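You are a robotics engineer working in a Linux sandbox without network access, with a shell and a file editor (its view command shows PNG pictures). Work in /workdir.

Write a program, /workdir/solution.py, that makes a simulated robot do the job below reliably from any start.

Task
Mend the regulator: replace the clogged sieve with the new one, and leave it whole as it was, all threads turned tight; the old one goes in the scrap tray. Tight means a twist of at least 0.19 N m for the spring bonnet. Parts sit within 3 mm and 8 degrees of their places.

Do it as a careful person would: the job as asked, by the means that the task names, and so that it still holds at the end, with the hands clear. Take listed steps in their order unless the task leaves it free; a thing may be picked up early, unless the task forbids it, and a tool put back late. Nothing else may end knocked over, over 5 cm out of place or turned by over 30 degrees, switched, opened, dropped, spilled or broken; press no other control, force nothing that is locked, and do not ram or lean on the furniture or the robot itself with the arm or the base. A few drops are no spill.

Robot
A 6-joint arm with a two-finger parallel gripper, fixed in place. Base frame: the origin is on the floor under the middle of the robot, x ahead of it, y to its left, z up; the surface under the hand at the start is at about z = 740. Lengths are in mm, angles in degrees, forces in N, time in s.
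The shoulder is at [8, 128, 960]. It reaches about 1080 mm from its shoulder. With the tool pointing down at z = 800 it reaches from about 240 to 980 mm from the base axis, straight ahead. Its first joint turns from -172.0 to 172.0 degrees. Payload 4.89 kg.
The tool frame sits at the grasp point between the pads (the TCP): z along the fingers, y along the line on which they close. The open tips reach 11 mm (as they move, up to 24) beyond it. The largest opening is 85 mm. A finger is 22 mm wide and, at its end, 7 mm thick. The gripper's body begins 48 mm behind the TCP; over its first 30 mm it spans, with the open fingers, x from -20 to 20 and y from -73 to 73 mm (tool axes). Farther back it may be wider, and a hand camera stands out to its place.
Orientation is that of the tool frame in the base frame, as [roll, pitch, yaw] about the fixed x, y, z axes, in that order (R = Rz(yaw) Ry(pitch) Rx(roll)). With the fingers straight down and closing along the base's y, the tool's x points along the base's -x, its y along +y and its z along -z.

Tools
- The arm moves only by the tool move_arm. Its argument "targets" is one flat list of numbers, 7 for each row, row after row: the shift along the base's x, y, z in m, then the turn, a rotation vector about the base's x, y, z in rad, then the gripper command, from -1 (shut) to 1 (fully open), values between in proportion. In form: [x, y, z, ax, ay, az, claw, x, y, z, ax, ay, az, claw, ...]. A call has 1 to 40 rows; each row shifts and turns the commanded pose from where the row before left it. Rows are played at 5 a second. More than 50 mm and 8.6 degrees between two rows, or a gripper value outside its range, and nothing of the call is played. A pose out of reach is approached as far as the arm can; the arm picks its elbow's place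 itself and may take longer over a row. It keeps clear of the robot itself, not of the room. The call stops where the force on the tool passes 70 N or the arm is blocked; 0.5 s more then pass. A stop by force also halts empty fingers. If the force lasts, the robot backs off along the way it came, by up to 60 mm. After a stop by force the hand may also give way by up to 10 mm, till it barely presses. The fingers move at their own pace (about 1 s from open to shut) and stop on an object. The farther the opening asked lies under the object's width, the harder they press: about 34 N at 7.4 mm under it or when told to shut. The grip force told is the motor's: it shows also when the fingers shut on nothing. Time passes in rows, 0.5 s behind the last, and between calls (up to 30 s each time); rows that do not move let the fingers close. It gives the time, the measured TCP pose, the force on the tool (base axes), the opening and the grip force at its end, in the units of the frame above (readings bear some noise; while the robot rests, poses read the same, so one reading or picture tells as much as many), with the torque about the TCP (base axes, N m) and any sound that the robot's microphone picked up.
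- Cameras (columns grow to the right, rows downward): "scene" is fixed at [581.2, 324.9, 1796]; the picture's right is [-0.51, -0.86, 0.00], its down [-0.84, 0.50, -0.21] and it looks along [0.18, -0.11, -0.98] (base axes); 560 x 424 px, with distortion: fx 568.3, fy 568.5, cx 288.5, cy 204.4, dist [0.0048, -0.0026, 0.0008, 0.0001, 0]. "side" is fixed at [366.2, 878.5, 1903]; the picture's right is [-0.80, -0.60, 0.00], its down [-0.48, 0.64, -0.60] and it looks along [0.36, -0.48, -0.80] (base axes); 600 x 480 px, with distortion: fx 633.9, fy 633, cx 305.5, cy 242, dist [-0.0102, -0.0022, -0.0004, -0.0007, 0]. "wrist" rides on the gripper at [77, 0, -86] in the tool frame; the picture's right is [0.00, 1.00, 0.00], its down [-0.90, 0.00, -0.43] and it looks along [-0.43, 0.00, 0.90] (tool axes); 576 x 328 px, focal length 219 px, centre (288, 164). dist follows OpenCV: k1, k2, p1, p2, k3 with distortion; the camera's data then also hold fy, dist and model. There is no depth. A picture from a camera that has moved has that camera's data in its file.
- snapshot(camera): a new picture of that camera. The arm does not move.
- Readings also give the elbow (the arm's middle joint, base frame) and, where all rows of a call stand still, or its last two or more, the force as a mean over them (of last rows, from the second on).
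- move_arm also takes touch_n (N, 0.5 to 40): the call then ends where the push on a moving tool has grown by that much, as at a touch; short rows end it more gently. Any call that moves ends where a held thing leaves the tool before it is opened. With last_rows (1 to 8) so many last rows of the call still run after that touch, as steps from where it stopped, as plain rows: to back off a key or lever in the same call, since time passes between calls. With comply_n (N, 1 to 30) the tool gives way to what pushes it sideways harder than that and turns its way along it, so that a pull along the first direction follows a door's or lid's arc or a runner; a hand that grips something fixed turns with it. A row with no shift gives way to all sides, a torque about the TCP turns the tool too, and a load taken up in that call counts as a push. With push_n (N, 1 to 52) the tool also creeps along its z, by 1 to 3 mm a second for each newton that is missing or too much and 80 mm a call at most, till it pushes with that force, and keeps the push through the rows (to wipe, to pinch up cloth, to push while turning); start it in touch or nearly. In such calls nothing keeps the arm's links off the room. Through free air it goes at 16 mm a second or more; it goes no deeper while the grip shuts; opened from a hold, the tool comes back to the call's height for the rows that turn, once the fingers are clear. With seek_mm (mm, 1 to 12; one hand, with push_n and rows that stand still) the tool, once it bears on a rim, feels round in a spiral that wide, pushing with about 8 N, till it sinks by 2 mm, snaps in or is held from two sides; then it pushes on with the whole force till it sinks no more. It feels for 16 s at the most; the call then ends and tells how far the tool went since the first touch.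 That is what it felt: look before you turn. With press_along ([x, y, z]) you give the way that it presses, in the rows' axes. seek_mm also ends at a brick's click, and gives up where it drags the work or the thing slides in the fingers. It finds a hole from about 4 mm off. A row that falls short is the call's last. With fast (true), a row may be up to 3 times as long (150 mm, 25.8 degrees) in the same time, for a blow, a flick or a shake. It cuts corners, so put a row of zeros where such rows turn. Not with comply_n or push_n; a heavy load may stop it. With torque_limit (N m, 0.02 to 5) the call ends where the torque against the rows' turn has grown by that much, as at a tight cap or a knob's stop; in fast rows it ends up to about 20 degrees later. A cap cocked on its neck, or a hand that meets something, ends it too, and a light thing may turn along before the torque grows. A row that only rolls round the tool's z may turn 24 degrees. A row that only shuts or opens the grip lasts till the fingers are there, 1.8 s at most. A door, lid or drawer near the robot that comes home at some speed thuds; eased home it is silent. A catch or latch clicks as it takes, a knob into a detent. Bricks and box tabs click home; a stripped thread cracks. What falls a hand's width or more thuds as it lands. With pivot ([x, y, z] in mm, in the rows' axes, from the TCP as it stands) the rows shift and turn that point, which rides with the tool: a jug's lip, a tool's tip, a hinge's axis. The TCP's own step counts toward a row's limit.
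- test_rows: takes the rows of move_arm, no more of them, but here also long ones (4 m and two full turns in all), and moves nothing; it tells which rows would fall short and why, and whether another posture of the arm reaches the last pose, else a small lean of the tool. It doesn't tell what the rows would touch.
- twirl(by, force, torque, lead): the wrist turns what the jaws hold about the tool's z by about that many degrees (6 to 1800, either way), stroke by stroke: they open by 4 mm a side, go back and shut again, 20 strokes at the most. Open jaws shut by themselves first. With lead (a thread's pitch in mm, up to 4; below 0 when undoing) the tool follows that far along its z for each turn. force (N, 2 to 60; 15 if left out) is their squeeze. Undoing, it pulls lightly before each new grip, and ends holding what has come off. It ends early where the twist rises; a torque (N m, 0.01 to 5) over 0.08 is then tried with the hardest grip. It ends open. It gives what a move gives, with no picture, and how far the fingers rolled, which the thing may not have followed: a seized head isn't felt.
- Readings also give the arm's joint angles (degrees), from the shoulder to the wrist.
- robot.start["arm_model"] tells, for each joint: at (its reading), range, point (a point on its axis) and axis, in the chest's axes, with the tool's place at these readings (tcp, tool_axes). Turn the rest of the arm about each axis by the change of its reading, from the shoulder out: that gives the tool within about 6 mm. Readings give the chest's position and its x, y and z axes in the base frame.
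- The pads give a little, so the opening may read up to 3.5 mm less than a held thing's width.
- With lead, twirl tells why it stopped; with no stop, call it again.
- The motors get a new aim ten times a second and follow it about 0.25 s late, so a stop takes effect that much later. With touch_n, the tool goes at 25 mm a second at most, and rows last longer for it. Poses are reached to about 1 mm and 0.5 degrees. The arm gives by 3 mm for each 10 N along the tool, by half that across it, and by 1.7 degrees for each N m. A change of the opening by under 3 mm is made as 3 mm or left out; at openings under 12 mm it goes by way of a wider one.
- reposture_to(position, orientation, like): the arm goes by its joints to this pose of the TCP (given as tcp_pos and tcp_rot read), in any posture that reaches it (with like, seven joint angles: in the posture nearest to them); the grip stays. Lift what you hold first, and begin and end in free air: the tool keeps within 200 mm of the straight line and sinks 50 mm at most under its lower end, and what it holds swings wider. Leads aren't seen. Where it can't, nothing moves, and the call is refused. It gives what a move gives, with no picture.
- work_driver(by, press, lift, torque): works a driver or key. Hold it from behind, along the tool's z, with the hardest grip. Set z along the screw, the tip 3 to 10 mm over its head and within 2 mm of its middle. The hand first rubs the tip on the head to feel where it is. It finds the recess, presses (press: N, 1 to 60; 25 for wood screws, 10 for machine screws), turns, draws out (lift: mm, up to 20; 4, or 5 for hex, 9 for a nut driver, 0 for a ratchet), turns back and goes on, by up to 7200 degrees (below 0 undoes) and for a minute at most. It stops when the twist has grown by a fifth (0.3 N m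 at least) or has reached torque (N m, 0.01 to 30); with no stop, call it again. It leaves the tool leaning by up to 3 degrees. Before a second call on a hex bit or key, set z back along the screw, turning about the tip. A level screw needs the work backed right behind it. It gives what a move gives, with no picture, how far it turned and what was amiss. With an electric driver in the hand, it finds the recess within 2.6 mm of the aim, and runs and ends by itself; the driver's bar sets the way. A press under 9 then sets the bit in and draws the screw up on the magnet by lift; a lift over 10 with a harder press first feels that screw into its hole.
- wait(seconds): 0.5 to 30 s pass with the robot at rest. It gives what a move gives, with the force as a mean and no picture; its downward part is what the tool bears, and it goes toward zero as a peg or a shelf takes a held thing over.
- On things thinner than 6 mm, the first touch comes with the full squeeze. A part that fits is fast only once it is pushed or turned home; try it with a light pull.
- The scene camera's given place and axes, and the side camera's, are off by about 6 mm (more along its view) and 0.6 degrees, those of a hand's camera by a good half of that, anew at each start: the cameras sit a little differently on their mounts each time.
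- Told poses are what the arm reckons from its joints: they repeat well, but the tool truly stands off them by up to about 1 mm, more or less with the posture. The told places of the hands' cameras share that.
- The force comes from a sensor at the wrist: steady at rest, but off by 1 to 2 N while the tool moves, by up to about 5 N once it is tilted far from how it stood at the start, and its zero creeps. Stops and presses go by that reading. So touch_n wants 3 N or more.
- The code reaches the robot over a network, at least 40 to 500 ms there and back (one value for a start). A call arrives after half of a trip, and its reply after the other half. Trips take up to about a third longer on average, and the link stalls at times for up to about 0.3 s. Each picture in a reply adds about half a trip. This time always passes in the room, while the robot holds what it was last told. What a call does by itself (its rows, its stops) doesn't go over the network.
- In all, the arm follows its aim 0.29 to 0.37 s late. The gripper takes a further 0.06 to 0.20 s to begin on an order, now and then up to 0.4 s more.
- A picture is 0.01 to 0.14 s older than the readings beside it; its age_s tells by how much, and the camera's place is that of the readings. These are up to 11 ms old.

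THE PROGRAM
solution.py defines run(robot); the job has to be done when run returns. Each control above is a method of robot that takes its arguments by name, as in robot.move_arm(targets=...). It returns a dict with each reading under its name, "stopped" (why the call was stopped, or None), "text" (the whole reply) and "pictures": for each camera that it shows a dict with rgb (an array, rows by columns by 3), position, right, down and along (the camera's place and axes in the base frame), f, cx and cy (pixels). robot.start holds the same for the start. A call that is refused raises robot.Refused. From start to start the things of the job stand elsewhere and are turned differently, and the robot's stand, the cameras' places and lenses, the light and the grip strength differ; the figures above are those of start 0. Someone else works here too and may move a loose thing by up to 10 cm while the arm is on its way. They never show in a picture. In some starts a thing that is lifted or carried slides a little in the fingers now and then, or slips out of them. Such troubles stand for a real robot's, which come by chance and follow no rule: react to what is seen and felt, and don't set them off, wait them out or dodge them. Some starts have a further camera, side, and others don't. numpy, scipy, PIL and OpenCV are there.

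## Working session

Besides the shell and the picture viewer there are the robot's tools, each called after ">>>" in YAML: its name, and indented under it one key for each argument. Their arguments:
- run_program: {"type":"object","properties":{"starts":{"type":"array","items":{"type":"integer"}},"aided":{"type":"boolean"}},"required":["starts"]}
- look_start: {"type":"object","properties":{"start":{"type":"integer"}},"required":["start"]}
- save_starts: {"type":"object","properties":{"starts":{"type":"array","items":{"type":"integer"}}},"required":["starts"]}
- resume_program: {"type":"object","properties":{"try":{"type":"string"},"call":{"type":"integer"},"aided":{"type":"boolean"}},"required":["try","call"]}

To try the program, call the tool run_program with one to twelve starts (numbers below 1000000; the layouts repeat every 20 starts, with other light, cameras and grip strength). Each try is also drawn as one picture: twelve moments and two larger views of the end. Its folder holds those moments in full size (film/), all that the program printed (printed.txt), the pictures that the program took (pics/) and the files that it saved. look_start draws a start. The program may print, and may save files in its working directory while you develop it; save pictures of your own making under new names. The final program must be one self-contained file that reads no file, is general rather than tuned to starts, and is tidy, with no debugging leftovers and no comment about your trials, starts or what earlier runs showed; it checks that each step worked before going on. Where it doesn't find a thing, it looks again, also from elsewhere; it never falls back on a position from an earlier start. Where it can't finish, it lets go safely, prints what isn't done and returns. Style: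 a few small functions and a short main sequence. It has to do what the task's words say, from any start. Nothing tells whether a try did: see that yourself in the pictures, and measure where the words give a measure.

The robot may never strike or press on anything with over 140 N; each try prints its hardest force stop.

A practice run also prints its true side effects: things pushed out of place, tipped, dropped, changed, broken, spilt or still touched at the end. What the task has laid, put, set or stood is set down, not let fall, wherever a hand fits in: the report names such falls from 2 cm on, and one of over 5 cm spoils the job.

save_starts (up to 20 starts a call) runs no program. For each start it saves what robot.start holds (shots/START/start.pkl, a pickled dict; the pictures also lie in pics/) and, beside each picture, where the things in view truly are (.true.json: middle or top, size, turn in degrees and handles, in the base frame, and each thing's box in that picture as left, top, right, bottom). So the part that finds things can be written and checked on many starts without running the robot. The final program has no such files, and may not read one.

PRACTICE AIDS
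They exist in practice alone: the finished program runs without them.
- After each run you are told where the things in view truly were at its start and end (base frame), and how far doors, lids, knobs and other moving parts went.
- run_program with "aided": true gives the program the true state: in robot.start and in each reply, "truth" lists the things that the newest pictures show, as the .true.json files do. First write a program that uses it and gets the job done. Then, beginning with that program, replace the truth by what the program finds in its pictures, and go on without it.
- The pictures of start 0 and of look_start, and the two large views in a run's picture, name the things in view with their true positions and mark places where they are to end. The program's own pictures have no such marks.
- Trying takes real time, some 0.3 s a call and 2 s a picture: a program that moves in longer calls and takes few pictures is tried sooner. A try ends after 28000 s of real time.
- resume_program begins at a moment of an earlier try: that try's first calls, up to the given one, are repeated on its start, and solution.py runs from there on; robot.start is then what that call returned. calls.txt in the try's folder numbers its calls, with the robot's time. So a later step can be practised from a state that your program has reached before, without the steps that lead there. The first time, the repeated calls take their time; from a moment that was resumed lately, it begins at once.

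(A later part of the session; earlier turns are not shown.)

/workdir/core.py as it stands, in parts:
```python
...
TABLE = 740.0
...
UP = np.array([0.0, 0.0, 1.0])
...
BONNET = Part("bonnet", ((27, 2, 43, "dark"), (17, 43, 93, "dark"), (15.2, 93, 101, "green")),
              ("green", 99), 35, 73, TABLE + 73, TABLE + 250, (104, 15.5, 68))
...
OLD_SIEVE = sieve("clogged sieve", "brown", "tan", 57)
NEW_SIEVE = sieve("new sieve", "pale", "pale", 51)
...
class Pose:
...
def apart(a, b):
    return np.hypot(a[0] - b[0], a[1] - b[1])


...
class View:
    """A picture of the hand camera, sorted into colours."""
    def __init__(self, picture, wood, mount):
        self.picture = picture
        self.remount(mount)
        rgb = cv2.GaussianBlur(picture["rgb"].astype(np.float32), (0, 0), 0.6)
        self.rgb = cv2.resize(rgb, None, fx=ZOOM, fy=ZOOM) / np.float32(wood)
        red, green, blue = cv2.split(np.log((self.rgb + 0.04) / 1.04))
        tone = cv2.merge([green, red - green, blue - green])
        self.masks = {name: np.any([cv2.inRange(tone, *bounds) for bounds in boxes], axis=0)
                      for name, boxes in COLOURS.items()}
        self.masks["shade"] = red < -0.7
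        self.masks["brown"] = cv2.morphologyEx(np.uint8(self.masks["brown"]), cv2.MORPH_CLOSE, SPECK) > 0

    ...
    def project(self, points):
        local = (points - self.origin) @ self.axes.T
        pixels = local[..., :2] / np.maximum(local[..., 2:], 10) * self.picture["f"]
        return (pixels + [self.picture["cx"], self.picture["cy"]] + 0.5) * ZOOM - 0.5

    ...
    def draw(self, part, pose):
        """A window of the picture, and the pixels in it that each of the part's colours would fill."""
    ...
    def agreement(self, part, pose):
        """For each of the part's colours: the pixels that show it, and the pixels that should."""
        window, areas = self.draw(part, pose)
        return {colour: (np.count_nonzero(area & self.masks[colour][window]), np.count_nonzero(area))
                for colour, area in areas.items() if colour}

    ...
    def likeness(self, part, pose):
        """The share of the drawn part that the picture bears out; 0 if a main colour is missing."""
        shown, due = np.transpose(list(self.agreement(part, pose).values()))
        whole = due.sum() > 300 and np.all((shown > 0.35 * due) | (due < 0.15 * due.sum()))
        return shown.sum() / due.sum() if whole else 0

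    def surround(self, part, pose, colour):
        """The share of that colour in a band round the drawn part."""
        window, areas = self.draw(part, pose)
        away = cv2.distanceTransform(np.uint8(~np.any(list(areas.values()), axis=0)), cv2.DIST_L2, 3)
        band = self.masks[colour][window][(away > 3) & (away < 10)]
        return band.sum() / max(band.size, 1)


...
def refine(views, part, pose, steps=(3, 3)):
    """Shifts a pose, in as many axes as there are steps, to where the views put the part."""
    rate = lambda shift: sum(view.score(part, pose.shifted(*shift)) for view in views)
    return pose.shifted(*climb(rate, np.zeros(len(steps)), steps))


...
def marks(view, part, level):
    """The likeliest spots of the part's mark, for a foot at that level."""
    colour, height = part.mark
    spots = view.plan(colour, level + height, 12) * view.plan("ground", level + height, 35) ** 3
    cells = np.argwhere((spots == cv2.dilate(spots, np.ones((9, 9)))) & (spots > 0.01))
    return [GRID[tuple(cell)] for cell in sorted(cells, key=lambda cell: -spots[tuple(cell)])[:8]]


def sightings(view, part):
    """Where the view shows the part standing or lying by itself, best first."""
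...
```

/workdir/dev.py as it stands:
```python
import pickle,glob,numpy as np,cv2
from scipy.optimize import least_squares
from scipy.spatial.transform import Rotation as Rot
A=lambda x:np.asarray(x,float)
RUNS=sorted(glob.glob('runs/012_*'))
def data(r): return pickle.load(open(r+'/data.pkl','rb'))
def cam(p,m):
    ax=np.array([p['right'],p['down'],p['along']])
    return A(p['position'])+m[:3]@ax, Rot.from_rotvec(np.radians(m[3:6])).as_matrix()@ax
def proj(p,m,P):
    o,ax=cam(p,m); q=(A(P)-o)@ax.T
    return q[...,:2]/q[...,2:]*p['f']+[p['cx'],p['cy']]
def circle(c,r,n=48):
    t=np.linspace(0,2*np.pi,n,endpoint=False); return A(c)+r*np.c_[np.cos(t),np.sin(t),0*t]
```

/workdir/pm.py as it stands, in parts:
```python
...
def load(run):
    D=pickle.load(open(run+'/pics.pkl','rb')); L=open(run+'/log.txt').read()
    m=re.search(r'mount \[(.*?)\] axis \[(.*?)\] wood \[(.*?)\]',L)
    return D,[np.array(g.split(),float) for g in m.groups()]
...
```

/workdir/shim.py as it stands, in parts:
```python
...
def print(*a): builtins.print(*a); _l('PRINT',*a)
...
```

View /workdir/v/a.png

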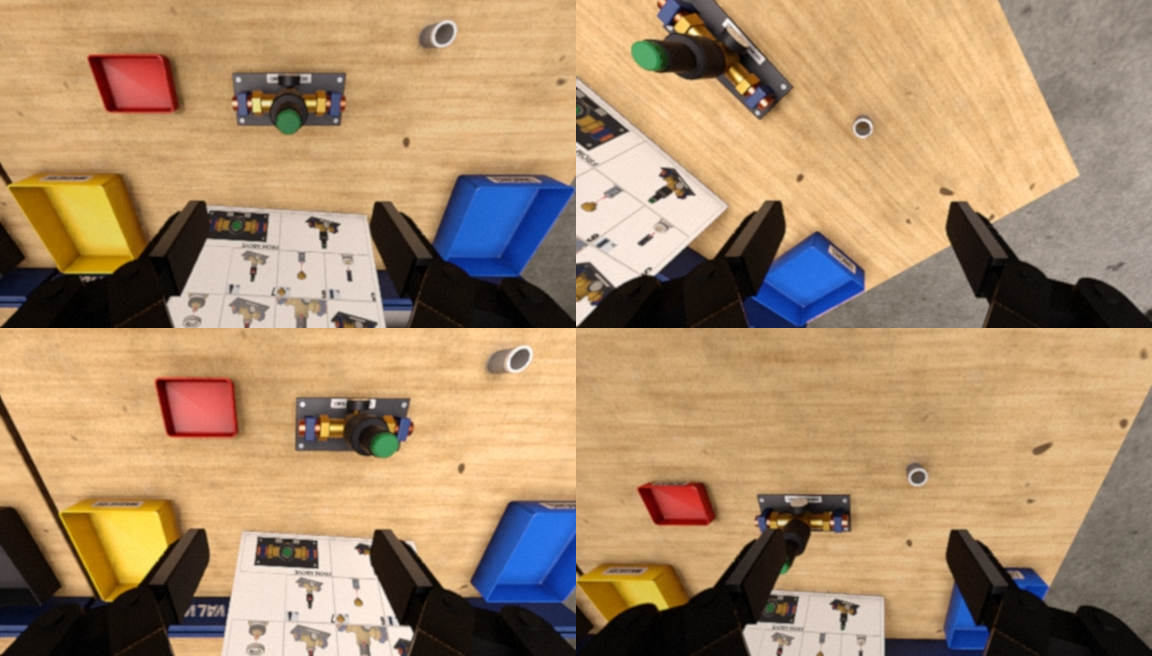

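```bash
cd /workdir; python3 - <<'E'
from pm import *
D,(mount,axis,wood)=load('runs/027_start116')
for i in (10,11,12,13,15):
    v=View(D[i]['pic'],wood,mount)
    p=refine([v],NEW_SIEVE,Pose(np.array([573,682,740.])),(4,4))
    print(i,p.foot,v.agreement(NEW_SIEVE,p),round(v.likeness(NEW_SIEVE,p),2),round(v.surround(NEW_SIEVE,p,'ground'),2),marks(v,NEW_SIEVE,TABLE)[:3])
    w,a=v.draw(NEW_SIEVE,p); t=np.log((v.rgb[w]+0.04)/1.04)
    for k in a: x=t[a[k]]; print('   ',k,np.percentile(np.c_[x[:,0],x[:,1],x[:,0]-x[:,1],x[:,2]-x[:,1]],[10,50,90],axis=0).round(2).T.tolist())
E
python3 pm.py v/a.png "new sieve" 3 runs/027_start116:10,11,12,13,15,16
```

```text
10 [571.625 686.875 740.   ] {'shade': (np.int64(438), np.int64(1142)), 'pale': (np.int64(2055), np.int64(2116))} 0.77 0.96 [array([578., 688.]), array([638., 352.]), array([638., 532.])]
    shade [[-0.85, -0.66, -0.16], [-0.77, -0.54, 0.03], [-0.18, -0.11, -0.08], [0.23, 0.28, 0.34]]
    pale [[-0.57, -0.22, 0.1], [-0.52, -0.12, 0.26], [-0.19, -0.1, -0.04], [0.17, 0.26, 0.35]]
11 [573. 686. 740.] {'shade': (np.int64(101), np.int64(677)), 'pale': (np.int64(776), np.int64(778))} 0 0.97 [array([578., 688.]), array([634., 540.]), array([934., 620.])]
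    shade [[-0.71, -0.6, -0.1], [-0.79, -0.53, 0.05], [-0.15, -0.07, 0.08], [-0.09, 0.23, 0.32]]
    pale [[-0.35, -0.02, 0.1], [-0.29, 0.1, 0.25], [-0.17, -0.13, -0.05], [0.19, 0.29, 0.34]]
12 [571.125 686.125 740.   ] {'shade': (np.int64(0), np.int64(1132)), 'pale': (np.int64(2752), np.int64(2867))} 0 0.97 [array([578., 696.]), array([638., 348.]), array([718., 348.])]
    shade [[-0.64, -0.51, -0.05], [-0.53, -0.38, 0.13], [-0.18, -0.13, -0.11], [0.29, 0.3, 0.34]]
    pale [[-0.39, -0.21, 0.21], [-0.33, -0.12, 0.37], [-0.19, -0.08, -0.05], [0.17, 0.25, 0.35]]
13 [575.375 685.75  740.   ] {'shade': (np.int64(332), np.int64(592)), 'pale': (np.int64(928), np.int64(950))} 0.82 0.96 [array([578., 688.]), array([630., 536.]), array([626., 360.])]
    shade [[-0.8, -0.74, -0.11], [-0.74, -0.65, 0.06], [-0.17, -0.1, -0.03], [0.18, 0.28, 0.33]]
    pale [[-0.59, -0.2, 0.02], [-0.52, -0.05, 0.15], [-0.17, -0.12, -0.05], [0.19, 0.28, 0.34]]
15 [573.5 688.  740. ] {'shade': (np.int64(0), np.int64(568)), 'pale': (np.int64(1798), np.int64(1883))} 0 0.98 [array([582., 704.]), array([562., 660.]), array([902., 220.])]
    shade [[-0.58, -0.48, 0.07], [-0.44, -0.33, 0.24], [-0.18, -0.15, -0.13], [0.3, 0.32, 0.34]]
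    pale [[-0.39, -0.25, 0.15], [-0.32, -0.18, 0.3], [-0.18, -0.08, -0.04], [0.17, 0.25, 0.34]]
```

View /workdir/v/a.png

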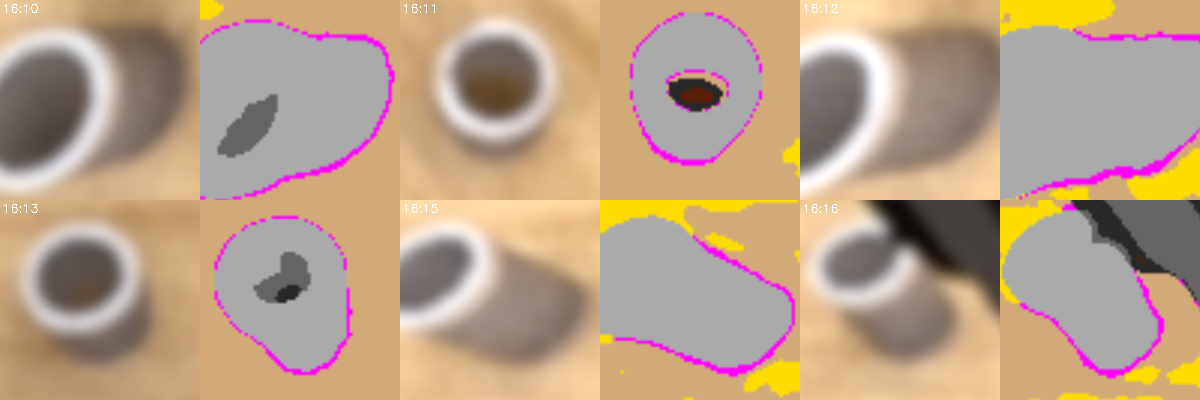

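```bash
cd /workdir; cat ev.py; ls -d runs/*/pics.pkl | wc -l; du -sh runs; df -h . | tail -1
```

```text
# evaluation of sightings over saved pictures. usage: ev.py [glob of later runs]
import core
from core import *
import pickle,time,sys,glob,re
from dev import data,RUNS
from collections import Counter,defaultdict
from multiprocessing import Pool
from pm import load
MM=pickle.load(open('mounts2.pkl','rb'))
P={'spring bonnet':BONNET,'valve cartridge':VALVE,'clogged sieve':OLD_SIEVE,'new sieve':NEW_SIEVE}
def frames(r):
    if r in RUNS:
        D=data(r); wood=np.median(D[1]['pic']['rgb'][:130,100:-100].reshape(-1,3),0)
        for i,d in enumerate(D):
            if d['tag'].split()[0] in('above','near','survey') or i in(1,8): yield i,View(d['pic'],wood,MM[r][:6]),d['truth'],d['known'],MM[r][6:8]
    else:
        D,(m,axis,wood)=load(r); K={}
        for i,d in enumerate(D):
            K.update({t['name']:t for t in d['truth']})
            if d['pic']['position'][2]>1040 and (i>9 or i<2): yield i,View(d['pic'],wood,m),d['truth'],dict(K),axis
def one(r):
    out=[]
    for i,v,truth,known,axis in frames(r):
        for name,part in P.items():
            T=[q for q in truth if q['name']==name]; ref=T[0] if T else known.get(name); hit=False
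            ang=lambda c: round(np.degrees(np.arctan2(np.linalg.norm((c-v.origin)[:2]),v.origin[2]-c[2])))
            for k,s in enumerate(sightings(v,part)):
                if apart(s.foot,axis)<30: continue
                c=s.foot+s.axis*{'bonnet':52,'valve':30}.get(part.name,22.5)
                info=dict(r=r[5:],i=i,n=part.name,k=k,c=c.round(),t=s.tilt,L=round(v.likeness(part,s),2),G=round(v.surround(part,s,'ground'),2),O=round(v.surround(part,s,part.mark[0]),2),ang=ang(c),pl=s.place)
                if ref: info['e']=round(apart(c,ref['centre']),1); info['rt']=ref['tilt']
                if ref and np.linalg.norm(c-ref['centre'])<12 and abs(s.tilt-min(ref['tilt'],180-ref['tilt']) if part.reversible else s.tilt-ref['tilt'])<15: hit=True; out.append(('hit',info))
                elif ref and np.linalg.norm(c-ref['centre'])<30: hit=True; out.append(('pose',info))
                else: out.append(('false',info))
            if T and not hit and T[0]['centre'][2]<796 and not(name=='valve cartridge' and T[0]['tilt']>5):
                c=np.array(T[0]['centre']); px=v.project(c)/2
                if 25<px[0]<550 and 20<px[1]<195: out.append(('miss',dict(r=r[5:],i=i,n=part.name,c=c,rt=T[0]['tilt'],ang=ang(c),t=0)))
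    return out
if __name__=='__main__':
    runs=[] if '-n' in sys.argv else list(RUNS)
    for g in sys.argv[1:]: runs+=sorted(glob.glob(g))
    with Pool() as p: R=sum(p.map(one,runs),[])
    pickle.dump(R,open('ev.pkl','wb'))
    for top in (True,False):
        C=Counter((i['n'],k,'lying' if (i['t'] if k=='false' else 10<i['rt']<170) else 'up') for k,i in R if (i['ang']<15)==top)
        print('TOP' if top else 'OBLIQUE',' | '.join(f'{a} {c} {b} {n}' for (a,b,c),n in sorted(C.items(),key=lambda x:(x[0][0],x[0][2]))))
    for k,i in [(k,i) for k,i in R if i['ang']<15 and k!='hit' and not (k=='false' and i['O']>.33)][:30]: print(k,*i.values())
    for n in P.values():
        for t in (0,1):
            H=[i for k,i in R if k=='hit' and i['n']==n.name and i['ang']<15 and bool(i['t'])==t]
            if H: print(n.name,t,len(H),'L',np.percentile([h['L'] for h in H],[0,10,50]),'G',np.percentile([h['G'] for h in H],[0,10,50]),'O',np.percentile([h['O'] for h in H],[50,90,100]),'e',np.percentile([h['e'] for h in H],[50,90,100]))
56
4.1G	runs
/dev/vda        252G  5.5G   76G   7% /
```

>>> save_starts:
  starts: [200,201,202,203,204,205,206,207,208,209,210,211,212,213,214,215,216,217,218,219]

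```text
shots/200: start.pkl, pics/000_scene.true.json, pics/000_wrist.true.json, pics/000_side.true.json
shots/201: start.pkl, pics/000_scene.true.json, pics/000_wrist.true.json, pics/000_side.true.json
shots/202: start.pkl, pics/000_scene.true.json, pics/000_wrist.true.json, pics/000_side.true.json
shots/203: start.pkl, pics/000_scene.true.json, pics/000_wrist.true.json, pics/000_side.true.json
shots/204: start.pkl, pics/000_scene.true.json, pics/000_wrist.true.json, pics/000_side.true.json
shots/205: start.pkl, pics/000_scene.true.json, pics/000_wrist.true.json, pics/000_side.true.json
shots/206: start.pkl, pics/000_scene.true.json, pics/000_wrist.true.json, pics/000_side.true.json
shots/207: start.pkl, pics/000_scene.true.json, pics/000_wrist.true.json, pics/000_side.true.json
shots/208: start.pkl, pics/000_scene.true.json, pics/000_wrist.true.json, pics/000_side.true.json
shots/209: start.pkl, pics/000_scene.true.json, pics/000_wrist.true.json, pics/000_side.true.json
shots/210: start.pkl, pics/000_scene.true.json, pics/000_wrist.true.json, pics/000_side.true.json
shots/211: start.pkl, pics/000_scene.true.json, pics/000_wrist.true.json, pics/000_side.true.json
shots/212: start.pkl, pics/000_scene.true.json, pics/000_wrist.true.json, pics/000_side.true.json
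shots/213: start.pkl, pics/000_scene.true.json, pics/000_wrist.true.json, pics/000_side.true.json
shots/214: start.pkl, pics/000_scene.true.json, pics/000_wrist.true.json, pics/000_side.true.json
shots/215: start.pkl, pics/000_scene.true.json, pics/000_wrist.true.json, pics/000_side.true.json
shots/216: start.pkl, pics/000_scene.true.json, pics/000_wrist.true.json, pics/000_side.true.json
shots/217: start.pkl, pics/000_scene.true.json, pics/000_wrist.true.json, pics/000_side.true.json
shots/218: start.pkl, pics/000_scene.true.json, pics/000_wrist.true.json, pics/000_side.true.json
shots/219: start.pkl, pics/000_scene.true.json, pics/000_wrist.true.json, pics/000_side.true.json
```

>>> save_starts:
  starts: [220,221,222,223,224,225,226,227,228,229,230,231,232,233,234,235,236,237,238,239]

```text
shots/220: start.pkl, pics/000_scene.true.json, pics/000_wrist.true.json, pics/000_side.true.json
shots/221: start.pkl, pics/000_scene.true.json, pics/000_wrist.true.json, pics/000_side.true.json
shots/222: start.pkl, pics/000_scene.true.json, pics/000_wrist.true.json, pics/000_side.true.json
shots/223: start.pkl, pics/000_scene.true.json, pics/000_wrist.true.json, pics/000_side.true.json
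shots/224: start.pkl, pics/000_scene.true.json, pics/000_wrist.true.json, pics/000_side.true.json
shots/225: start.pkl, pics/000_scene.true.json, pics/000_wrist.true.json, pics/000_side.true.json
shots/226: start.pkl, pics/000_scene.true.json, pics/000_wrist.true.json, pics/000_side.true.json
shots/227: start.pkl, pics/000_scene.true.json, pics/000_wrist.true.json, pics/000_side.true.json
shots/228: start.pkl, pics/000_scene.true.json, pics/000_wrist.true.json, pics/000_side.true.json
shots/229: start.pkl, pics/000_scene.true.json, pics/000_wrist.true.json, pics/000_side.true.json
shots/230: start.pkl, pics/000_scene.true.json, pics/000_wrist.true.json, pics/000_side.true.json
shots/231: start.pkl, pics/000_scene.true.json, pics/000_wrist.true.json, pics/000_side.true.json
shots/232: start.pkl, pics/000_scene.true.json, pics/000_wrist.true.json, pics/000_side.true.json
shots/233: start.pkl, pics/000_scene.true.json, pics/000_wrist.true.json, pics/000_side.true.json
shots/234: start.pkl, pics/000_scene.true.json, pics/000_wrist.true.json, pics/000_side.true.json
shots/235: start.pkl, pics/000_scene.true.json, pics/000_wrist.true.json, pics/000_side.true.json
shots/236: start.pkl, pics/000_scene.true.json, pics/000_wrist.true.json, pics/000_side.true.json
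shots/237: start.pkl, pics/000_scene.true.json, pics/000_wrist.true.json, pics/000_side.true.json
shots/238: start.pkl, pics/000_scene.true.json, pics/000_wrist.true.json, pics/000_side.true.json
shots/239: start.pkl, pics/000_scene.true.json, pics/000_wrist.true.json, pics/000_side.true.json
```

>>> save_starts:
  starts: [240,241,242,243,244,245,246,247,248,249,250,251,252,253,254,255,256,257,258,259]

```text
shots/240: start.pkl, pics/000_scene.true.json, pics/000_wrist.true.json, pics/000_side.true.json
shots/241: start.pkl, pics/000_scene.true.json, pics/000_wrist.true.json, pics/000_side.true.json
shots/242: start.pkl, pics/000_scene.true.json, pics/000_wrist.true.json, pics/000_side.true.json
shots/243: start.pkl, pics/000_scene.true.json, pics/000_wrist.true.json, pics/000_side.true.json
shots/244: start.pkl, pics/000_scene.true.json, pics/000_wrist.true.json, pics/000_side.true.json
shots/245: start.pkl, pics/000_scene.true.json, pics/000_wrist.true.json, pics/000_side.true.json
shots/246: start.pkl, pics/000_scene.true.json, pics/000_wrist.true.json, pics/000_side.true.json
shots/247: start.pkl, pics/000_scene.true.json, pics/000_wrist.true.json, pics/000_side.true.json
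shots/248: start.pkl, pics/000_scene.true.json, pics/000_wrist.true.json, pics/000_side.true.json
shots/249: start.pkl, pics/000_scene.true.json, pics/000_wrist.true.json, pics/000_side.true.json
shots/250: start.pkl, pics/000_scene.true.json, pics/000_wrist.true.json, pics/000_side.true.json
shots/251: start.pkl, pics/000_scene.true.json, pics/000_wrist.true.json, pics/000_side.true.json
shots/252: start.pkl, pics/000_scene.true.json, pics/000_wrist.true.json, pics/000_side.true.json
shots/253: start.pkl, pics/000_scene.true.json, pics/000_wrist.true.json, pics/000_side.true.json
shots/254: start.pkl, pics/000_scene.true.json, pics/000_wrist.true.json, pics/000_side.true.json
shots/255: start.pkl, pics/000_scene.true.json, pics/000_wrist.true.json, pics/000_side.true.json
shots/256: start.pkl, pics/000_scene.true.json, pics/000_wrist.true.json, pics/000_side.true.json
shots/257: start.pkl, pics/000_scene.true.json, pics/000_wrist.true.json, pics/000_side.true.json
shots/258: start.pkl, pics/000_scene.true.json, pics/000_wrist.true.json, pics/000_side.true.json
shots/259: start.pkl, pics/000_scene.true.json, pics/000_wrist.true.json, pics/000_side.true.json
```

```bash
cd /workdir; cat > t16.py <<'E'
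# colour statistics over the saved start pictures
from core import *
import pickle,json,glob
def shots():
    for s in sorted(map(int,[f.split('/')[1] for f in glob.glob('shots/*/start.pkl')])):
        st=pickle.load(open(f'shots/{s}/start.pkl','rb')); T=json.load(open(f'shots/{s}/pics/000_wrist.true.json'))
        T=T['things'] if isinstance(T,dict) and 'things' in T else T
        pic=st['pictures']['wrist']; wood=np.median(pic['rgb'][:130,100:-100],axis=(0,1))
        yield s,View(pic,wood,np.zeros(6)),{t['name']:t for t in T},wood
if __name__=='__main__':
    rows=[]
    for s,v,T,wood in shots():
        r=dict(s=s,wood=wood.astype(int).tolist(),woodshare=round(v.masks['wood'][:200,300:-300].mean(),2),brass=round(v.masks['brass'][:200,300:-300].mean(),2))
        if 'new sieve' in T:
            p=refine([v],NEW_SIEVE,Pose(np.r_[T['new sieve']['centre'][:2],740.]),(4,4)); px=v.project(p.foot)/2
            if px[1]<195:
                w,a=v.draw(NEW_SIEVE,p); red=np.log((v.rgb[w][...,0]+0.04)/1.04)
                r['bore']=np.percentile(red[a['shade']],[35,60]).round(2).tolist(); r['mesh']=np.percentile(red[a['pale']],[20,50]).round(2).tolist()
                r['pale']=round(v.masks['pale'][w][a['pale']].mean(),2); r['L']=round(v.likeness(NEW_SIEVE,p),2)
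        if 'spring bonnet' in T:
            p=refine([v],BONNET,Pose(np.r_[T['spring bonnet']['centre'][:2],813.]),(4,4))
            if (v.project(p.foot+100*UP)/2)[1]<195: r['B']=round(v.likeness(BONNET,p),2)
        rows.append(r)
    for key,f in (('bore',lambda r:-r['bore'][0]),('pale',lambda r:r['pale']),('B',lambda r:r['B']),('woodshare',lambda r:r['woodshare'])):
        R=sorted([r for r in rows if key in r],key=f); print(key,len(R))
        for r in R[:5]: print('  ',*r.values())
    print(np.percentile([r['bore'][0] for r in rows if 'bore' in r],[0,10,50,90,100]),np.percentile([r['mesh'][0] for r in rows if 'bore' in r],[0,10,50,90,100]))
E
python3 t16.py
```

```text
Traceback (most recent call last):
  File "/workdir/t16.py", line 18, in <module>
    r['bore']=np.percentile(red[a['shade']],[35,60]).round(2).tolist(); r['mesh']=np.percentile(red[a['pale']],[20,50]).round(2).tolist()
              ~~~~~~~~~~~~~^^^^^^^^^^^^^^^^^^^^^^^^^
IndexError: index -1 is out of bounds for axis 0 with size 0
```

```bash
cd /workdir; sed -i 's/if px\[1\]<195:/if 15<px[1]<195 and 20<px[0]<556:/' t16.py; python3 t16.py
```

```text
bore 37
   212 [134, 126, 112] 0.78 0.0 [0.56, 0.58] [0.1, 0.47] 0.0 0
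   259 [85, 77, 70] 0.88 0.02 [0.02, 0.46] [0.17, 0.48] 0.0 0
   16 [188, 153, 104] 0.9 0.0 [-0.11, 0.01] [-0.51, -0.38] 0.89 0
   1 [224, 183, 125] 1.0 0.0 [-0.52, -0.44] [-0.42, -0.33] 0.95 0
   8 [176, 160, 130] 0.38 0.01 [-0.65, -0.57] [-0.41, -0.25] 0.8 0
pale 37
   212 [134, 126, 112] 0.78 0.0 [0.56, 0.58] [0.1, 0.47] 0.0 0
   259 [85, 77, 70] 0.88 0.02 [0.02, 0.46] [0.17, 0.48] 0.0 0
   3 [184, 147, 103] 0.67 0.0 [-1.02, -0.96] [-0.72, -0.36] 0.78 0.78
   8 [176, 160, 130] 0.38 0.01 [-0.65, -0.57] [-0.41, -0.25] 0.8 0
   14 [192, 153, 100] 0.97 0.0 [-0.74, -0.49] [-1.21, -0.6] 0.8 0.73 0.95
B 10
   219 [226, 182, 123] 0.98 0.0 [-0.84, -0.7] [-0.42, -0.04] 0.9 0.76 0.91
   2 [230, 181, 118] 0.97 0.0 0.94
   223 [154, 121, 79] 0.98 0.02 [-0.73, -0.56] [-0.52, -0.36] 0.97 0.83 0.94
   14 [192, 153, 100] 0.97 0.0 [-0.74, -0.49] [-1.21, -0.6] 0.8 0.73 0.95
   203 [222, 182, 128] 0.99 0.0 [-0.94, -0.82] [-0.64, -0.37] 0.94 0.85 0.95
woodshare 80
   8 [176, 160, 130] 0.38 0.01 [-0.65, -0.57] [-0.41, -0.25] 0.8 0
   215 [198, 157, 107] 0.38 0.03
   15 [153, 120, 77] 0.39 0.12
   232 [181, 139, 90] 0.39 0.06 [-0.67, -0.54] [-0.5, -0.28] 0.96 0
   200 [215, 166, 104] 0.47 0.01
[-1.08  -0.964 -0.77  -0.598  0.56 ] [-1.21  -0.684 -0.55  -0.416  0.17 ]
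```

```bash
cd /workdir; cat > t17.py <<'E'
# the shade threshold: sightings of the sieves in top views
import core,glob,sys,pickle
from core import *
from pm import load
from multiprocessing import Pool
from collections import Counter
P={'clogged sieve':OLD_SIEVE,'new sieve':NEW_SIEVE}
TH=[-0.7,-0.55,-0.45,-0.35,'loc']
def one(r):
    try: D,(m,axis,wood)=load(r)
    except Exception: return []
    out=[]; n=Counter()
    for i,d in enumerate(D):
        o=d['pic']['position']
        if o[2]<1040 or i<9: continue
        for t in d['truth']:
            if t['name'] not in P or t['centre'][2]>775: continue
            c=np.array(t['centre']); ang=np.degrees(np.arctan2(apart(c,o),o[2]-c[2])); ly=10<t['tilt']<170
            key=(t['name'],ly,o[2]>1100,tuple(c//20))
            if ang>(22 if np.hypot(*c[:2])<950 else 45) or n[key]>0: continue
            v=View(d['pic'],wood,m); px=v.project(c)/2
            if not(200<px[0]<376 and 20<px[1]<195): continue
            n[key]+=1; red=np.log((v.rgb[...,0]+0.04)/1.04); part=P[t['name']]
            for th in TH:
                v.masks['shade']=red<th if th!='loc' else red<np.maximum(-0.7,cv2.dilate(red,np.ones((41,41)))-0.5)
                S=[s for s in sightings(v,part) if apart(s.foot+22.5*s.axis,c)<30]
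                res='miss' if not S else 'hit' if bool(S[0].tilt)==ly else 'pose'
                out.append((th,part.name,ly,o[2]>1100,res,apart(S[0].foot+22.5*S[0].axis,c) if S else 0,v.likeness(part,S[0]) if S else 0,r[5:],i))
    return out
if __name__=='__main__':
    with Pool() as p: R=sum(p.map(one,sorted(glob.glob('runs/01[58]_*')+glob.glob('runs/02[3-9]_*')+glob.glob('runs/03*'))),[])
    for name in P:
      for ly in (False,True):
        for th in TH:
            X=[r for r in R if r[:3]==(th,name,ly)]; H=[r for r in X if r[4]=='hit']; N=[r for r in H if not r[3]]
            if N: print(name,'lying' if ly else 'up',th,dict(Counter(r[4] for r in X)),'near err',np.percentile([r[5] for r in N],[50,90,100]).round(1),'L',np.percentile([r[6] for r in H],[0,10,50]).round(2),[r[7:] for r in X if r[4]!='hit'][:3])
E
time python3 t17.py
```

```text
clogged sieve up -0.7 {'hit': 41} near err [1.  2.  2.2] L [0.93 0.96 1.  ] []
clogged sieve up -0.55 {'hit': 41} near err [1.1 2.1 2.2] L [0.95 0.99 1.  ] []
clogged sieve up -0.45 {'hit': 41} near err [1.2 2.2 2.9] L [0.95 0.98 1.  ] []
clogged sieve up -0.35 {'hit': 41} near err [1.4 2.4 5.1] L [0.95 0.99 1.  ] []
clogged sieve up loc {'hit': 41} near err [1.1 2.1 2.2] L [0.93 0.97 1.  ] []
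clogged sieve lying -0.7 {'hit': 26} near err [ 1.7  4.8 10.7] L [0.83 0.87 0.95] []
clogged sieve lying -0.55 {'hit': 26} near err [ 1.8  4.8 10.7] L [0.84 0.87 0.95] []
clogged sieve lying -0.45 {'hit': 25, 'pose': 1} near err [ 1.8  2.3 10.7] L [0.85 0.87 0.96] [('023_start43', 54)]
clogged sieve lying -0.35 {'hit': 24, 'pose': 2} near err [1.8 2.3 2.4] L [0.86 0.88 0.96] [('023_start43', 54), ('023_start45', 37)]
clogged sieve lying loc {'hit': 26} near err [ 1.8  4.8 10.7] L [0.83 0.87 0.95] []
new sieve up -0.7 {'hit': 124, 'pose': 2} near err [1.  1.8 2.5] L [0.75 0.84 0.92] [('026_start101', 11), ('027_start116', 11)]
new sieve up -0.55 {'hit': 126} near err [1.  1.8 2.5] L [0.83 0.89 0.96] []
new sieve up -0.45 {'hit': 125, 'pose': 1} near err [1.  1.8 2.5] L [0.87 0.91 0.98] [('025_start101', 41)]
new sieve up -0.35 {'hit': 125, 'pose': 1} near err [1.  1.8 2.5] L [0.88 0.93 0.99] [('025_start101', 41)]
new sieve up loc {'hit': 125, 'pose': 1} near err [1.  1.8 2.5] L [0.88 0.92 0.99] [('025_start101', 41)]
new sieve lying -0.7 {'hit': 7, 'miss': 1} near err [1.7 2.3 2.5] L [0.88 0.9  0.92] [('023_start52', 59)]
new sieve lying -0.55 {'hit': 7, 'miss': 1} near err [1.7 2.3 2.5] L [0.92 0.92 0.96] [('023_start52', 59)]
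new sieve lying -0.45 {'hit': 7, 'miss': 1} near err [1.7 2.3 2.5] L [0.92 0.93 0.98] [('023_start52', 59)]
new sieve lying -0.35 {'hit': 7, 'miss': 1} near err [1.7 2.  2.1] L [0.92 0.94 0.99] [('023_start52', 59)]
new sieve lying loc {'hit': 7, 'miss': 1} near err [1.7 2.  2.1] L [0.92 0.95 0.99] [('023_start52', 59)]
real	5m8.539s
user	9m52.406s
sys	0m1.138s
```

```bash
cd /workdir; python3 - <<'E'
s=open('core.py').read()
a='''        self.masks["shade"] = red < -0.7
'''
assert a in s
s=s.replace(a,'''        self.masks["shade"] = red < np.maximum(-0.7, cv2.dilate(red, np.ones((41, 41))) - 0.5)
''')
open('core.py','w').write(s)
E
cat core.py shim.py > solution.py; python3 -c "import solution" && rm -f log.txt; for s in 101 103 112 114 115; do grep -B6 ' snug ' runs/027_start$s/log.txt | grep -o ' T [-0-9.]*\|stroke.*\|snug.*' | tr '\n' ' '; grep -c 'stroke 1' runs/027_start$s/log.txt; done; grep -A1 -B1 'stroke' runs/027_start112/log.txt | grep -B1 stroke | grep mv | cut -c1-120
```

```text
 T -0.01  T -0.02  T 0.0  T -0.36 stroke -1 -> False   T 0.34 snug -> 0.34  6
 T 0.03  T 0.02  T 0.01  T -0.32 stroke -1 -> False   T 0.38 snug -> 0.38  8
 T 0.02  T 0.0  T 0.0  T -0.35 stroke -1 -> False   T 0.35 snug -> 0.35  6
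 T 0.0  T -0.01  T -0.01  T -0.34 stroke -1 -> False   T 0.34 snug -> 0.34  8
 T 0.0  T 0.0  T 0.01  T -0.34 stroke -1 -> False   T 0.34 snug -> 0.34  8
      mv 82.8 ok [680.1, 589.7, 887.7] d [-0.2 -0.3 -0.4] y90 l0.0 w 34.8 g 33.4 F [-3.3, -2.1, -0.2] T -0.06 j7 -55.5  
      mv 92.8 ok [680.0, 589.9, 888.5] d [-0.2  0.2  0.3] y90 l0.0 w 34.8 g 26.8 F [-1.0, -0.5, 0.1] T -0.06 j7 -55.4  
      mv 106.1 ok [680.2, 589.5, 889.5] d [ 0.2 -0.7  0. ] y90 l0.0 w 34.8 g 26.7 F [-3.0, -2.1, -0.1] T -0.04 j7 -55.7 
      mv 116.6 ok [680.1, 589.7, 890.0] d [ 0.  -0.4 -0.2] y90 l0.0 w 34.8 g 27.2 F [-3.3, -2.3, -0.4] T -0.06 j7 -55.5 
      mv 129.9 ok [680.1, 589.5, 891.3] d [ 0.  -0.7 -0.1] y90 l0.0 w 34.8 g 26.8 F [-3.5, -2.6, -0.1] T -0.05 j7 -55.3 
      mv 140.3 ok [680.8, 590.1, 892.8] d [0.7 0.1 0. ] y90 l0.0 w 34.8 g 26.7 F [-1.0, -0.5, 0.0] T -0.02 j7 -55.3  
      mv 418.1 ok [680.1, 589.7, 889.9] d [ 0.  -0.5  0. ] y-90 l0.0 w 34.8 g 27.5 F [0.2, -0.8, 0.1] T 0.04 j7 124.4 {'
      mv 427.8 ok [680.0, 590.0, 889.2] d [-0.3  0.   0. ] y-90 l0.0 w 34.8 g 27.1 F [-0.3, -0.7, -0.1] T 0.04 j7 124.4 
      mv 437.8 ok [680.1, 589.3, 888.2] d [ 0. -1.  0.] y-90 l0.0 w 34.8 g 27.2 F [0.4, -1.0, 0.0] T 0.04 j7 124.3 {'tor
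      mv 448.4 ok [680.0, 589.8, 887.4] d [-0.2  0.2 -0.1] y-90 l0.0 w 34.8 g 33.7 F [-0.1, -0.4, 0.6] T 0.04 j7 124.4 {
      mv 458.6 ok [680.1, 589.4, 886.8] d [-0.1 -0.6  0.1] y-90 l0.0 w 34.8 g 27.1 F [0.7, -0.9, 0.5] T 0.03 j7 124.3 {'
      mv 469.5 NO [679.8, 589.2, 885.6] d [-0.3 -1.1  0.2] y-87 l0.4 w 34.8 g 33.6 F [1.0, -1.1, 0.2] T -0.35 j7 121.8 {
```

>>> run_program:
  starts: [116,117,118,119,120,121,122,123,124,125,126,127]
  aided: true

```text
start 116: the program ran to its end; ended at 472 s after 233 calls; force stops 0; side effects: none; picture: runs/031_start116/film.png
truly, at the start (base frame, mm): new sieve middle [573.0, 682.0, 762.0], turned -119.0 degrees; spring bonnet middle [680.0, 440.0, 865.0], turned -90.0 degrees; scrap top [650.0, 160.0, 744.0], turned -90.0 degrees; scrap tray middle [650.0, 160.0, 755.0], turned -90.0 degrees
truly, at the end (base frame, mm): new sieve middle [680.0, 440.0, 814.0], turned -119.0 degrees; spring bonnet middle [680.0, 440.0, 865.0], turned -87.0 degrees; clogged sieve middle [650.0, 162.0, 766.0], turned -90.0 degrees; scrap top [650.0, 160.0, 744.0], turned -90.0 degrees; scrap tray middle [650.0, 160.0, 755.0], turned -90.0 degrees; yellow parts bin middle [970.0, -40.0, 770.0], turned -90.0 degrees; regulator leaflet middle [1036.0, 415.0, 873.0], turned -94.0 degrees
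The regulator is mended.

start 117: the program ran to its end; ended at 550 s after 261 calls; force stops 0; side effects: none; picture: runs/031_start117/film.png
truly, at the start (base frame, mm): new sieve middle [766.0, 533.0, 762.0], turned -83.0 degrees; spring bonnet middle [730.0, 340.0, 865.0], turned -90.0 degrees; scrap top [700.0, 60.0, 744.0], turned -90.0 degrees
truly, at the end (base frame, mm): new sieve middle [730.0, 339.0, 814.0], turned 162.0 degrees; spring bonnet middle [730.0, 340.0, 865.0], turned -90.0 degrees; clogged sieve middle [700.0, 59.0, 766.0], turned -90.0 degrees; scrap top [700.0, 60.0, 744.0], turned -90.0 degrees; scrap tray middle [700.0, 60.0, 755.0], turned -90.0 degrees; yellow parts bin middle [1020.0, -140.0, 770.0], turned -90.0 degrees
The regulator is mended.

start 118: the program ran to its end; ended at 552 s after 243 calls; force stops 0; side effects: none; picture: runs/031_start118/film.png
truly, at the start (base frame, mm): new sieve middle [751.0, 296.0, 762.0], turned 139.0 degrees; spring bonnet middle [680.0, 190.0, 865.0], turned -90.0 degrees; scrap top [650.0, -90.0, 744.0], turned -90.0 degrees; scrap tray middle [650.0, -90.0, 755.0], turned -90.0 degrees; regulator leaflet middle [963.0, 163.0, 873.0], turned -70.0 degrees
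truly, at the end (base frame, mm): new sieve middle [680.0, 190.0, 814.0], turned 137.0 degrees; spring bonnet middle [680.0, 190.0, 865.0], turned -88.0 degrees; clogged sieve middle [649.0, -87.0, 766.0], turned -90.0 degrees; scrap top [650.0, -90.0, 744.0], turned -90.0 degrees; scrap tray middle [650.0, -90.0, 755.0], turned -90.0 degrees; regulator leaflet middle [963.0, 163.0, 873.0], turned -70.0 degrees; yellow parts bin middle [970.0, -290.0, 770.0], turned -90.0 degrees
The regulator is mended.

start 119: the program ran to its end; ended at 538 s after 239 calls; force stops 0; side effects: none; picture: runs/031_start119/film.png
truly, at the start (base frame, mm): new sieve middle [442.0, 423.0, 762.0], turned -116.0 degrees; spring bonnet middle [680.0, 390.0, 865.0], turned -90.0 degrees; scrap top [650.0, 110.0, 744.0], turned -90.0 degrees
truly, at the end (base frame, mm): new sieve middle [681.0, 390.0, 814.0], turned -109.0 degrees; spring bonnet middle [680.0, 390.0, 865.0], turned -99.0 degrees; clogged sieve middle [649.0, 110.0, 766.0], turned -90.0 degrees; scrap top [650.0, 110.0, 744.0], turned -90.0 degrees; scrap tray middle [650.0, 110.0, 755.0], turned -90.0 degrees; regulator leaflet middle [945.0, 394.0, 873.0], turned -76.0 degrees; yellow parts bin middle [970.0, -90.0, 770.0], turned -90.0 degrees
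The regulator is mended.

start 120: the program ran to its end; ended at 559 s after 248 calls; force stops 0; side effects: none; picture: runs/031_start120/film.png
truly, at the start (base frame, mm): new sieve middle [849.0, 489.0, 762.0], turned -90.0 degrees; spring bonnet middle [780.0, 290.0, 865.0], turned -90.0 degrees; scrap top [750.0, 10.0, 744.0], turned -90.0 degrees; scrap tray middle [750.0, 10.0, 755.0], turned -90.0 degrees
truly, at the end (base frame, mm): new sieve middle [780.0, 290.0, 814.0], turned 180.0 degrees; spring bonnet middle [780.0, 290.0, 865.0], turned -88.0 degrees; clogged sieve middle [750.0, 10.0, 766.0], turned -90.0 degrees; scrap top [750.0, 10.0, 744.0], turned -90.0 degrees; scrap tray middle [750.0, 10.0, 755.0], turned -90.0 degrees; yellow parts bin middle [1070.0, -190.0, 770.0], turned -90.0 degrees
The regulator is mended.

start 121: the program ran to its end; ended at 623 s after 253 calls; force stops 0; side effects: none; picture: runs/031_start121/film.png
truly, at the start (base frame, mm): new sieve middle [737.0, 724.0, 762.0], turned -175.0 degrees; spring bonnet middle [730.0, 440.0, 865.0], turned -90.0 degrees; scrap top [700.0, 160.0, 744.0], turned -90.0 degrees
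truly, at the end (base frame, mm): new sieve middle [730.0, 440.0, 814.0], turned 68.0 degrees; spring bonnet middle [730.0, 440.0, 865.0], turned -89.0 degrees; clogged sieve middle [702.0, 160.0, 766.0], turned -90.0 degrees; scrap top [700.0, 160.0, 744.0], turned -90.0 degrees; scrap tray middle [700.0, 160.0, 755.0], turned -90.0 degrees; yellow parts bin middle [1020.0, -40.0, 770.0], turned -90.0 degrees
The regulator is mended.

start 122: the program ran to its end; ended at 547 s after 244 calls; force stops 0; side effects: none; picture: runs/031_start122/film.png
truly, at the start (base frame, mm): new sieve middle [634.0, 567.0, 762.0], turned -115.0 degrees; spring bonnet middle [680.0, 390.0, 865.0], turned -90.0 degrees; scrap top [650.0, 110.0, 744.0], turned -90.0 degrees; scrap tray middle [650.0, 110.0, 755.0], turned -90.0 degrees
truly, at the end (base frame, mm): new sieve middle [681.0, 390.0, 814.0], turned -111.0 degrees; spring bonnet middle [680.0, 390.0, 865.0], turned -90.0 degrees; clogged sieve middle [651.0, 111.0, 766.0], turned -90.0 degrees; scrap top [650.0, 110.0, 744.0], turned -90.0 degrees; scrap tray middle [650.0, 110.0, 755.0], turned -90.0 degrees; yellow parts bin middle [970.0, -90.0, 770.0], turned -90.0 degrees
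The regulator is mended.

start 123: the program ran to its end; ended at 470 s after 231 calls; force stops 0; side effects: none; picture: runs/031_start123/film.png
truly, at the start (base frame, mm): new sieve middle [539.0, 440.0, 762.0], turned -80.0 degrees; spring bonnet middle [680.0, 290.0, 865.0], turned -90.0 degrees; scrap top [650.0, 10.0, 744.0], turned -90.0 degrees; scrap tray middle [650.0, 10.0, 755.0], turned -90.0 degrees
truly, at the end (base frame, mm): new sieve middle [680.0, 289.0, 814.0], turned -81.0 degrees; spring bonnet middle [680.0, 290.0, 865.0], turned -89.0 degrees; clogged sieve middle [651.0, 10.0, 766.0], turned -90.0 degrees; scrap top [650.0, 10.0, 744.0], turned -90.0 degrees; scrap tray middle [650.0, 10.0, 755.0], turned -90.0 degrees; yellow parts bin middle [970.0, -190.0, 770.0], turned -90.0 degrees; regulator leaflet middle [919.0, 371.0, 873.0], turned -102.0 degrees
The regulator is mended.

start 124: the program ran to its end; ended at 585 s after 248 calls; force stops 0; side effects: none; picture: runs/031_start124/film.png
truly, at the start (base frame, mm): new sieve middle [688.0, 526.0, 762.0], turned -65.0 degrees; spring bonnet middle [730.0, 390.0, 865.0], turned -90.0 degrees; scrap top [700.0, 110.0, 744.0], turned -90.0 degrees
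truly, at the end (base frame, mm): new sieve middle [731.0, 391.0, 814.0], turned -68.0 degrees; spring bonnet middle [730.0, 390.0, 865.0], turned -87.0 degrees; clogged sieve middle [701.0, 111.0, 766.0], turned -90.0 degrees; scrap top [700.0, 110.0, 744.0], turned -90.0 degrees; scrap tray middle [700.0, 110.0, 755.0], turned -90.0 degrees; regulator leaflet middle [947.0, 415.0, 873.0], turned -103.0 degrees; yellow parts bin middle [1020.0, -90.0, 770.0], turned -90.0 degrees
Trying again: stopped in row 9: the held thing left the tool; the commanded pose is now the measured one
Trying again: stopped in row 8: the held thing left the tool; the commanded pose is now the measured one
The regulator is mended.

start 125: the program ran to its end; ended at 594 s after 279 calls; force stops 0; side effects: none; picture: runs/031_start125/film.png
truly, at the start (base frame, mm): new sieve middle [712.0, 624.0, 762.0], turned 141.0 degrees; spring bonnet middle [730.0, 390.0, 865.0], turned -90.0 degrees; scrap top [700.0, 110.0, 744.0], turned -90.0 degrees
truly, at the end (base frame, mm): new sieve middle [730.0, 390.0, 814.0], turned 25.0 degrees; spring bonnet middle [730.0, 390.0, 865.0], turned -89.0 degrees; clogged sieve middle [699.0, 110.0, 766.0], turned -90.0 degrees; scrap top [700.0, 110.0, 744.0], turned -90.0 degrees; scrap tray middle [700.0, 110.0, 755.0], turned -90.0 degrees; regulator leaflet middle [971.0, 370.0, 873.0], turned -73.0 degrees; yellow parts bin middle [1020.0, -90.0, 770.0], turned -90.0 degrees
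Trying again: the new sieve is no longer where it was
The regulator is mended.

start 126: the program ran to its end; ended at 476 s after 253 calls; force stops 0; side effects: none; picture: runs/031_start126/film.png
truly, at the start (base frame, mm): new sieve middle [483.0, 246.0, 762.0], turned -130.0 degrees; spring bonnet middle [680.0, 290.0, 865.0], turned -90.0 degrees; scrap top [650.0, 10.0, 744.0], turned -90.0 degrees
truly, at the end (base frame, mm): new sieve middle [680.0, 291.0, 814.0], turned -133.0 degrees; spring bonnet middle [680.0, 290.0, 865.0], turned -88.0 degrees; clogged sieve middle [651.0, 9.0, 766.0], turned -90.0 degrees; scrap top [650.0, 10.0, 744.0], turned -90.0 degrees; scrap tray middle [650.0, 10.0, 755.0], turned -90.0 degrees; yellow parts bin middle [970.0, -190.0, 770.0], turned -90.0 degrees; regulator leaflet middle [909.0, 362.0, 873.0], turned -82.0 degrees
Trying again: stopped in row 31: the force on the tool changed by as much as was asked; the commanded pose now lies on the row's line, as far along as the tool got
The regulator is mended.

start 127: the program ran to its end; ended at 541 s after 268 calls; force stops 0; side effects: none; picture: runs/031_start127/film.png
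truly, at the start (base frame, mm): new sieve middle [766.0, 602.0, 762.0], turned -114.0 degrees; spring bonnet middle [730.0, 290.0, 865.0], turned -90.0 degrees; scrap top [700.0, 10.0, 744.0], turned -90.0 degrees; scrap tray middle [700.0, 10.0, 755.0], turned -90.0 degrees
truly, at the end (base frame, mm): new sieve middle [730.0, 290.0, 814.0], turned 137.0 degrees; spring bonnet middle [730.0, 290.0, 865.0], turned -89.0 degrees; clogged sieve middle [699.0, 11.0, 766.0], turned -90.0 degrees; scrap top [700.0, 10.0, 744.0], turned -90.0 degrees; scrap tray middle [700.0, 10.0, 755.0], turned -90.0 degrees; yellow parts bin middle [1020.0, -190.0, 770.0], turned -90.0 degrees
The regulator is mended.
```

```bash
cd /workdir; grep -B2 -A12 'PRINT Trying' runs/031_start124/log.txt | grep -v '  mv.* ok ' | cut -c1-175; echo; grep -B4 -A22 'PRINT Trying' runs/031_start126/log.txt | grep -v '  mv.* ok ' | cut -c1-175
```

```text
PRINT Trying again: stopped in row 9: the held thing left the tool; the commanded pose is now the measured one
 246.9 #111 seated valve -> None 
 254.8 #116 confirm valve <bench [617.2 291.  740. ] t0 h0> 1100.00 -> <bench [617.  291.2 740. ] t0 h0> L 0.77 pic 26
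 259.6 #119 confirm valve <bench [617.  291.2 740. ] t0 h0> 960.00 -> <bench [617.  291.5 740. ] t0 h0> L 0.80 pic 27 ERR [0.  1.5 0. ] tilt 0
 259.6 #119 search valve [730.2 391.2 801. ] -> <bench [617.  291.5 740. ] t0 h0> L 0.80 pic 27 ERR [0.  1.5 0. ] tilt 0
--
PRINT Trying again: stopped in row 8: the held thing left the tool; the commanded pose is now the measured one
 396.9 #172 confirm valve <bench [617.2 291.5 740. ] t0 h0> 960.00 -> <bench [616.2 291.  740. ] t0 h0> L 0.79 pic 41 ERR [-0.8  2.   0. ] tilt 0
 407.7 #175 astray valve <bench [616.2 291.  740. ] t0 h0> -> [0.4 0.3] share 0.96 pic 42
      mv 426.1 NO [730.9, 391.5, 850.6] d [0.4 0.2 5.3] y30 l-0.0 w 41.1 g 26.8 F [0.6, -0.2, 1.2] T -0.02 j7 -10.0 {'touch_n': 4} stopped in row 27: the force on the tool cha
 426.1 #180 lower valve [730.5 391.3 850.3] 30 0.00 regulator -> None high 0.3 off [0.4 0.2]

      mv 345.3 NO [542.6, 332.5, 818.7] d [0.6 0.2 5.7] y-0 l0.4 w 55.2 g 0.3 F [0.3, -0.9, 1.7] T 0.03 j7 21.3 {'touch_n': 8} stopped in row 31: the force on the tool changed
 345.3 #181 reach_for bonnet <bench [542.  332.2 740. ] t0 h0> 0 0 TROUBLE stopped in row 31: the force on the tool changed by as much as was asked; the commanded pose now lie
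PRINT Trying again: stopped in row 31: the force on the tool changed by as much as was asked; the commanded pose now lies on the row's line, as far along as the tool got
 350.0 #184 confirm bonnet <bench [542.  332.2 740. ] t0 h0> 960.00 -> None 
 355.3 #188 seated bonnet -> None 
 361.4 #193 confirm bonnet <bench [565.5 384.  740. ] t0 h0> 1100.00 -> <bench [567. 383. 740.] t0 h0> L 0.83 pic 48 ERR [ 1. -2.  0.] tilt 0
 364.4 #196 confirm bonnet <bench [567. 383. 740.] t0 h0> 960.00 -> <bench [566.5 384.  740. ] t0 h0> L 0.91 pic 49 ERR [ 0.5 -1.   0. ] tilt 0
 364.4 #196 search bonnet [542.  332.2 740. ] -> <bench [566.5 384.  740. ] t0 h0> L 0.91 pic 49 ERR [ 0.5 -1.   0. ] tilt 0
 372.7 #199 astray bonnet <bench [566.5 384.  740. ] t0 h0> -> [1.1 1.1] share 0.95 pic 50
      mv 388.3 NO [680.4, 289.3, 891.8] d [ 0.  -0.9 11.1] y30 l-0.2 w 34.9 g 19.4 F [0.6, -0.7, -0.2] T 0.02 j7 -16.4 {'touch_n': 4} stopped in row 24: the force on the tool 
 388.3 #204 lower bonnet [680.4 290.2 885.7] 30 0.00 regulator -> None high 6.1 off [ 0.  -0.9]
```

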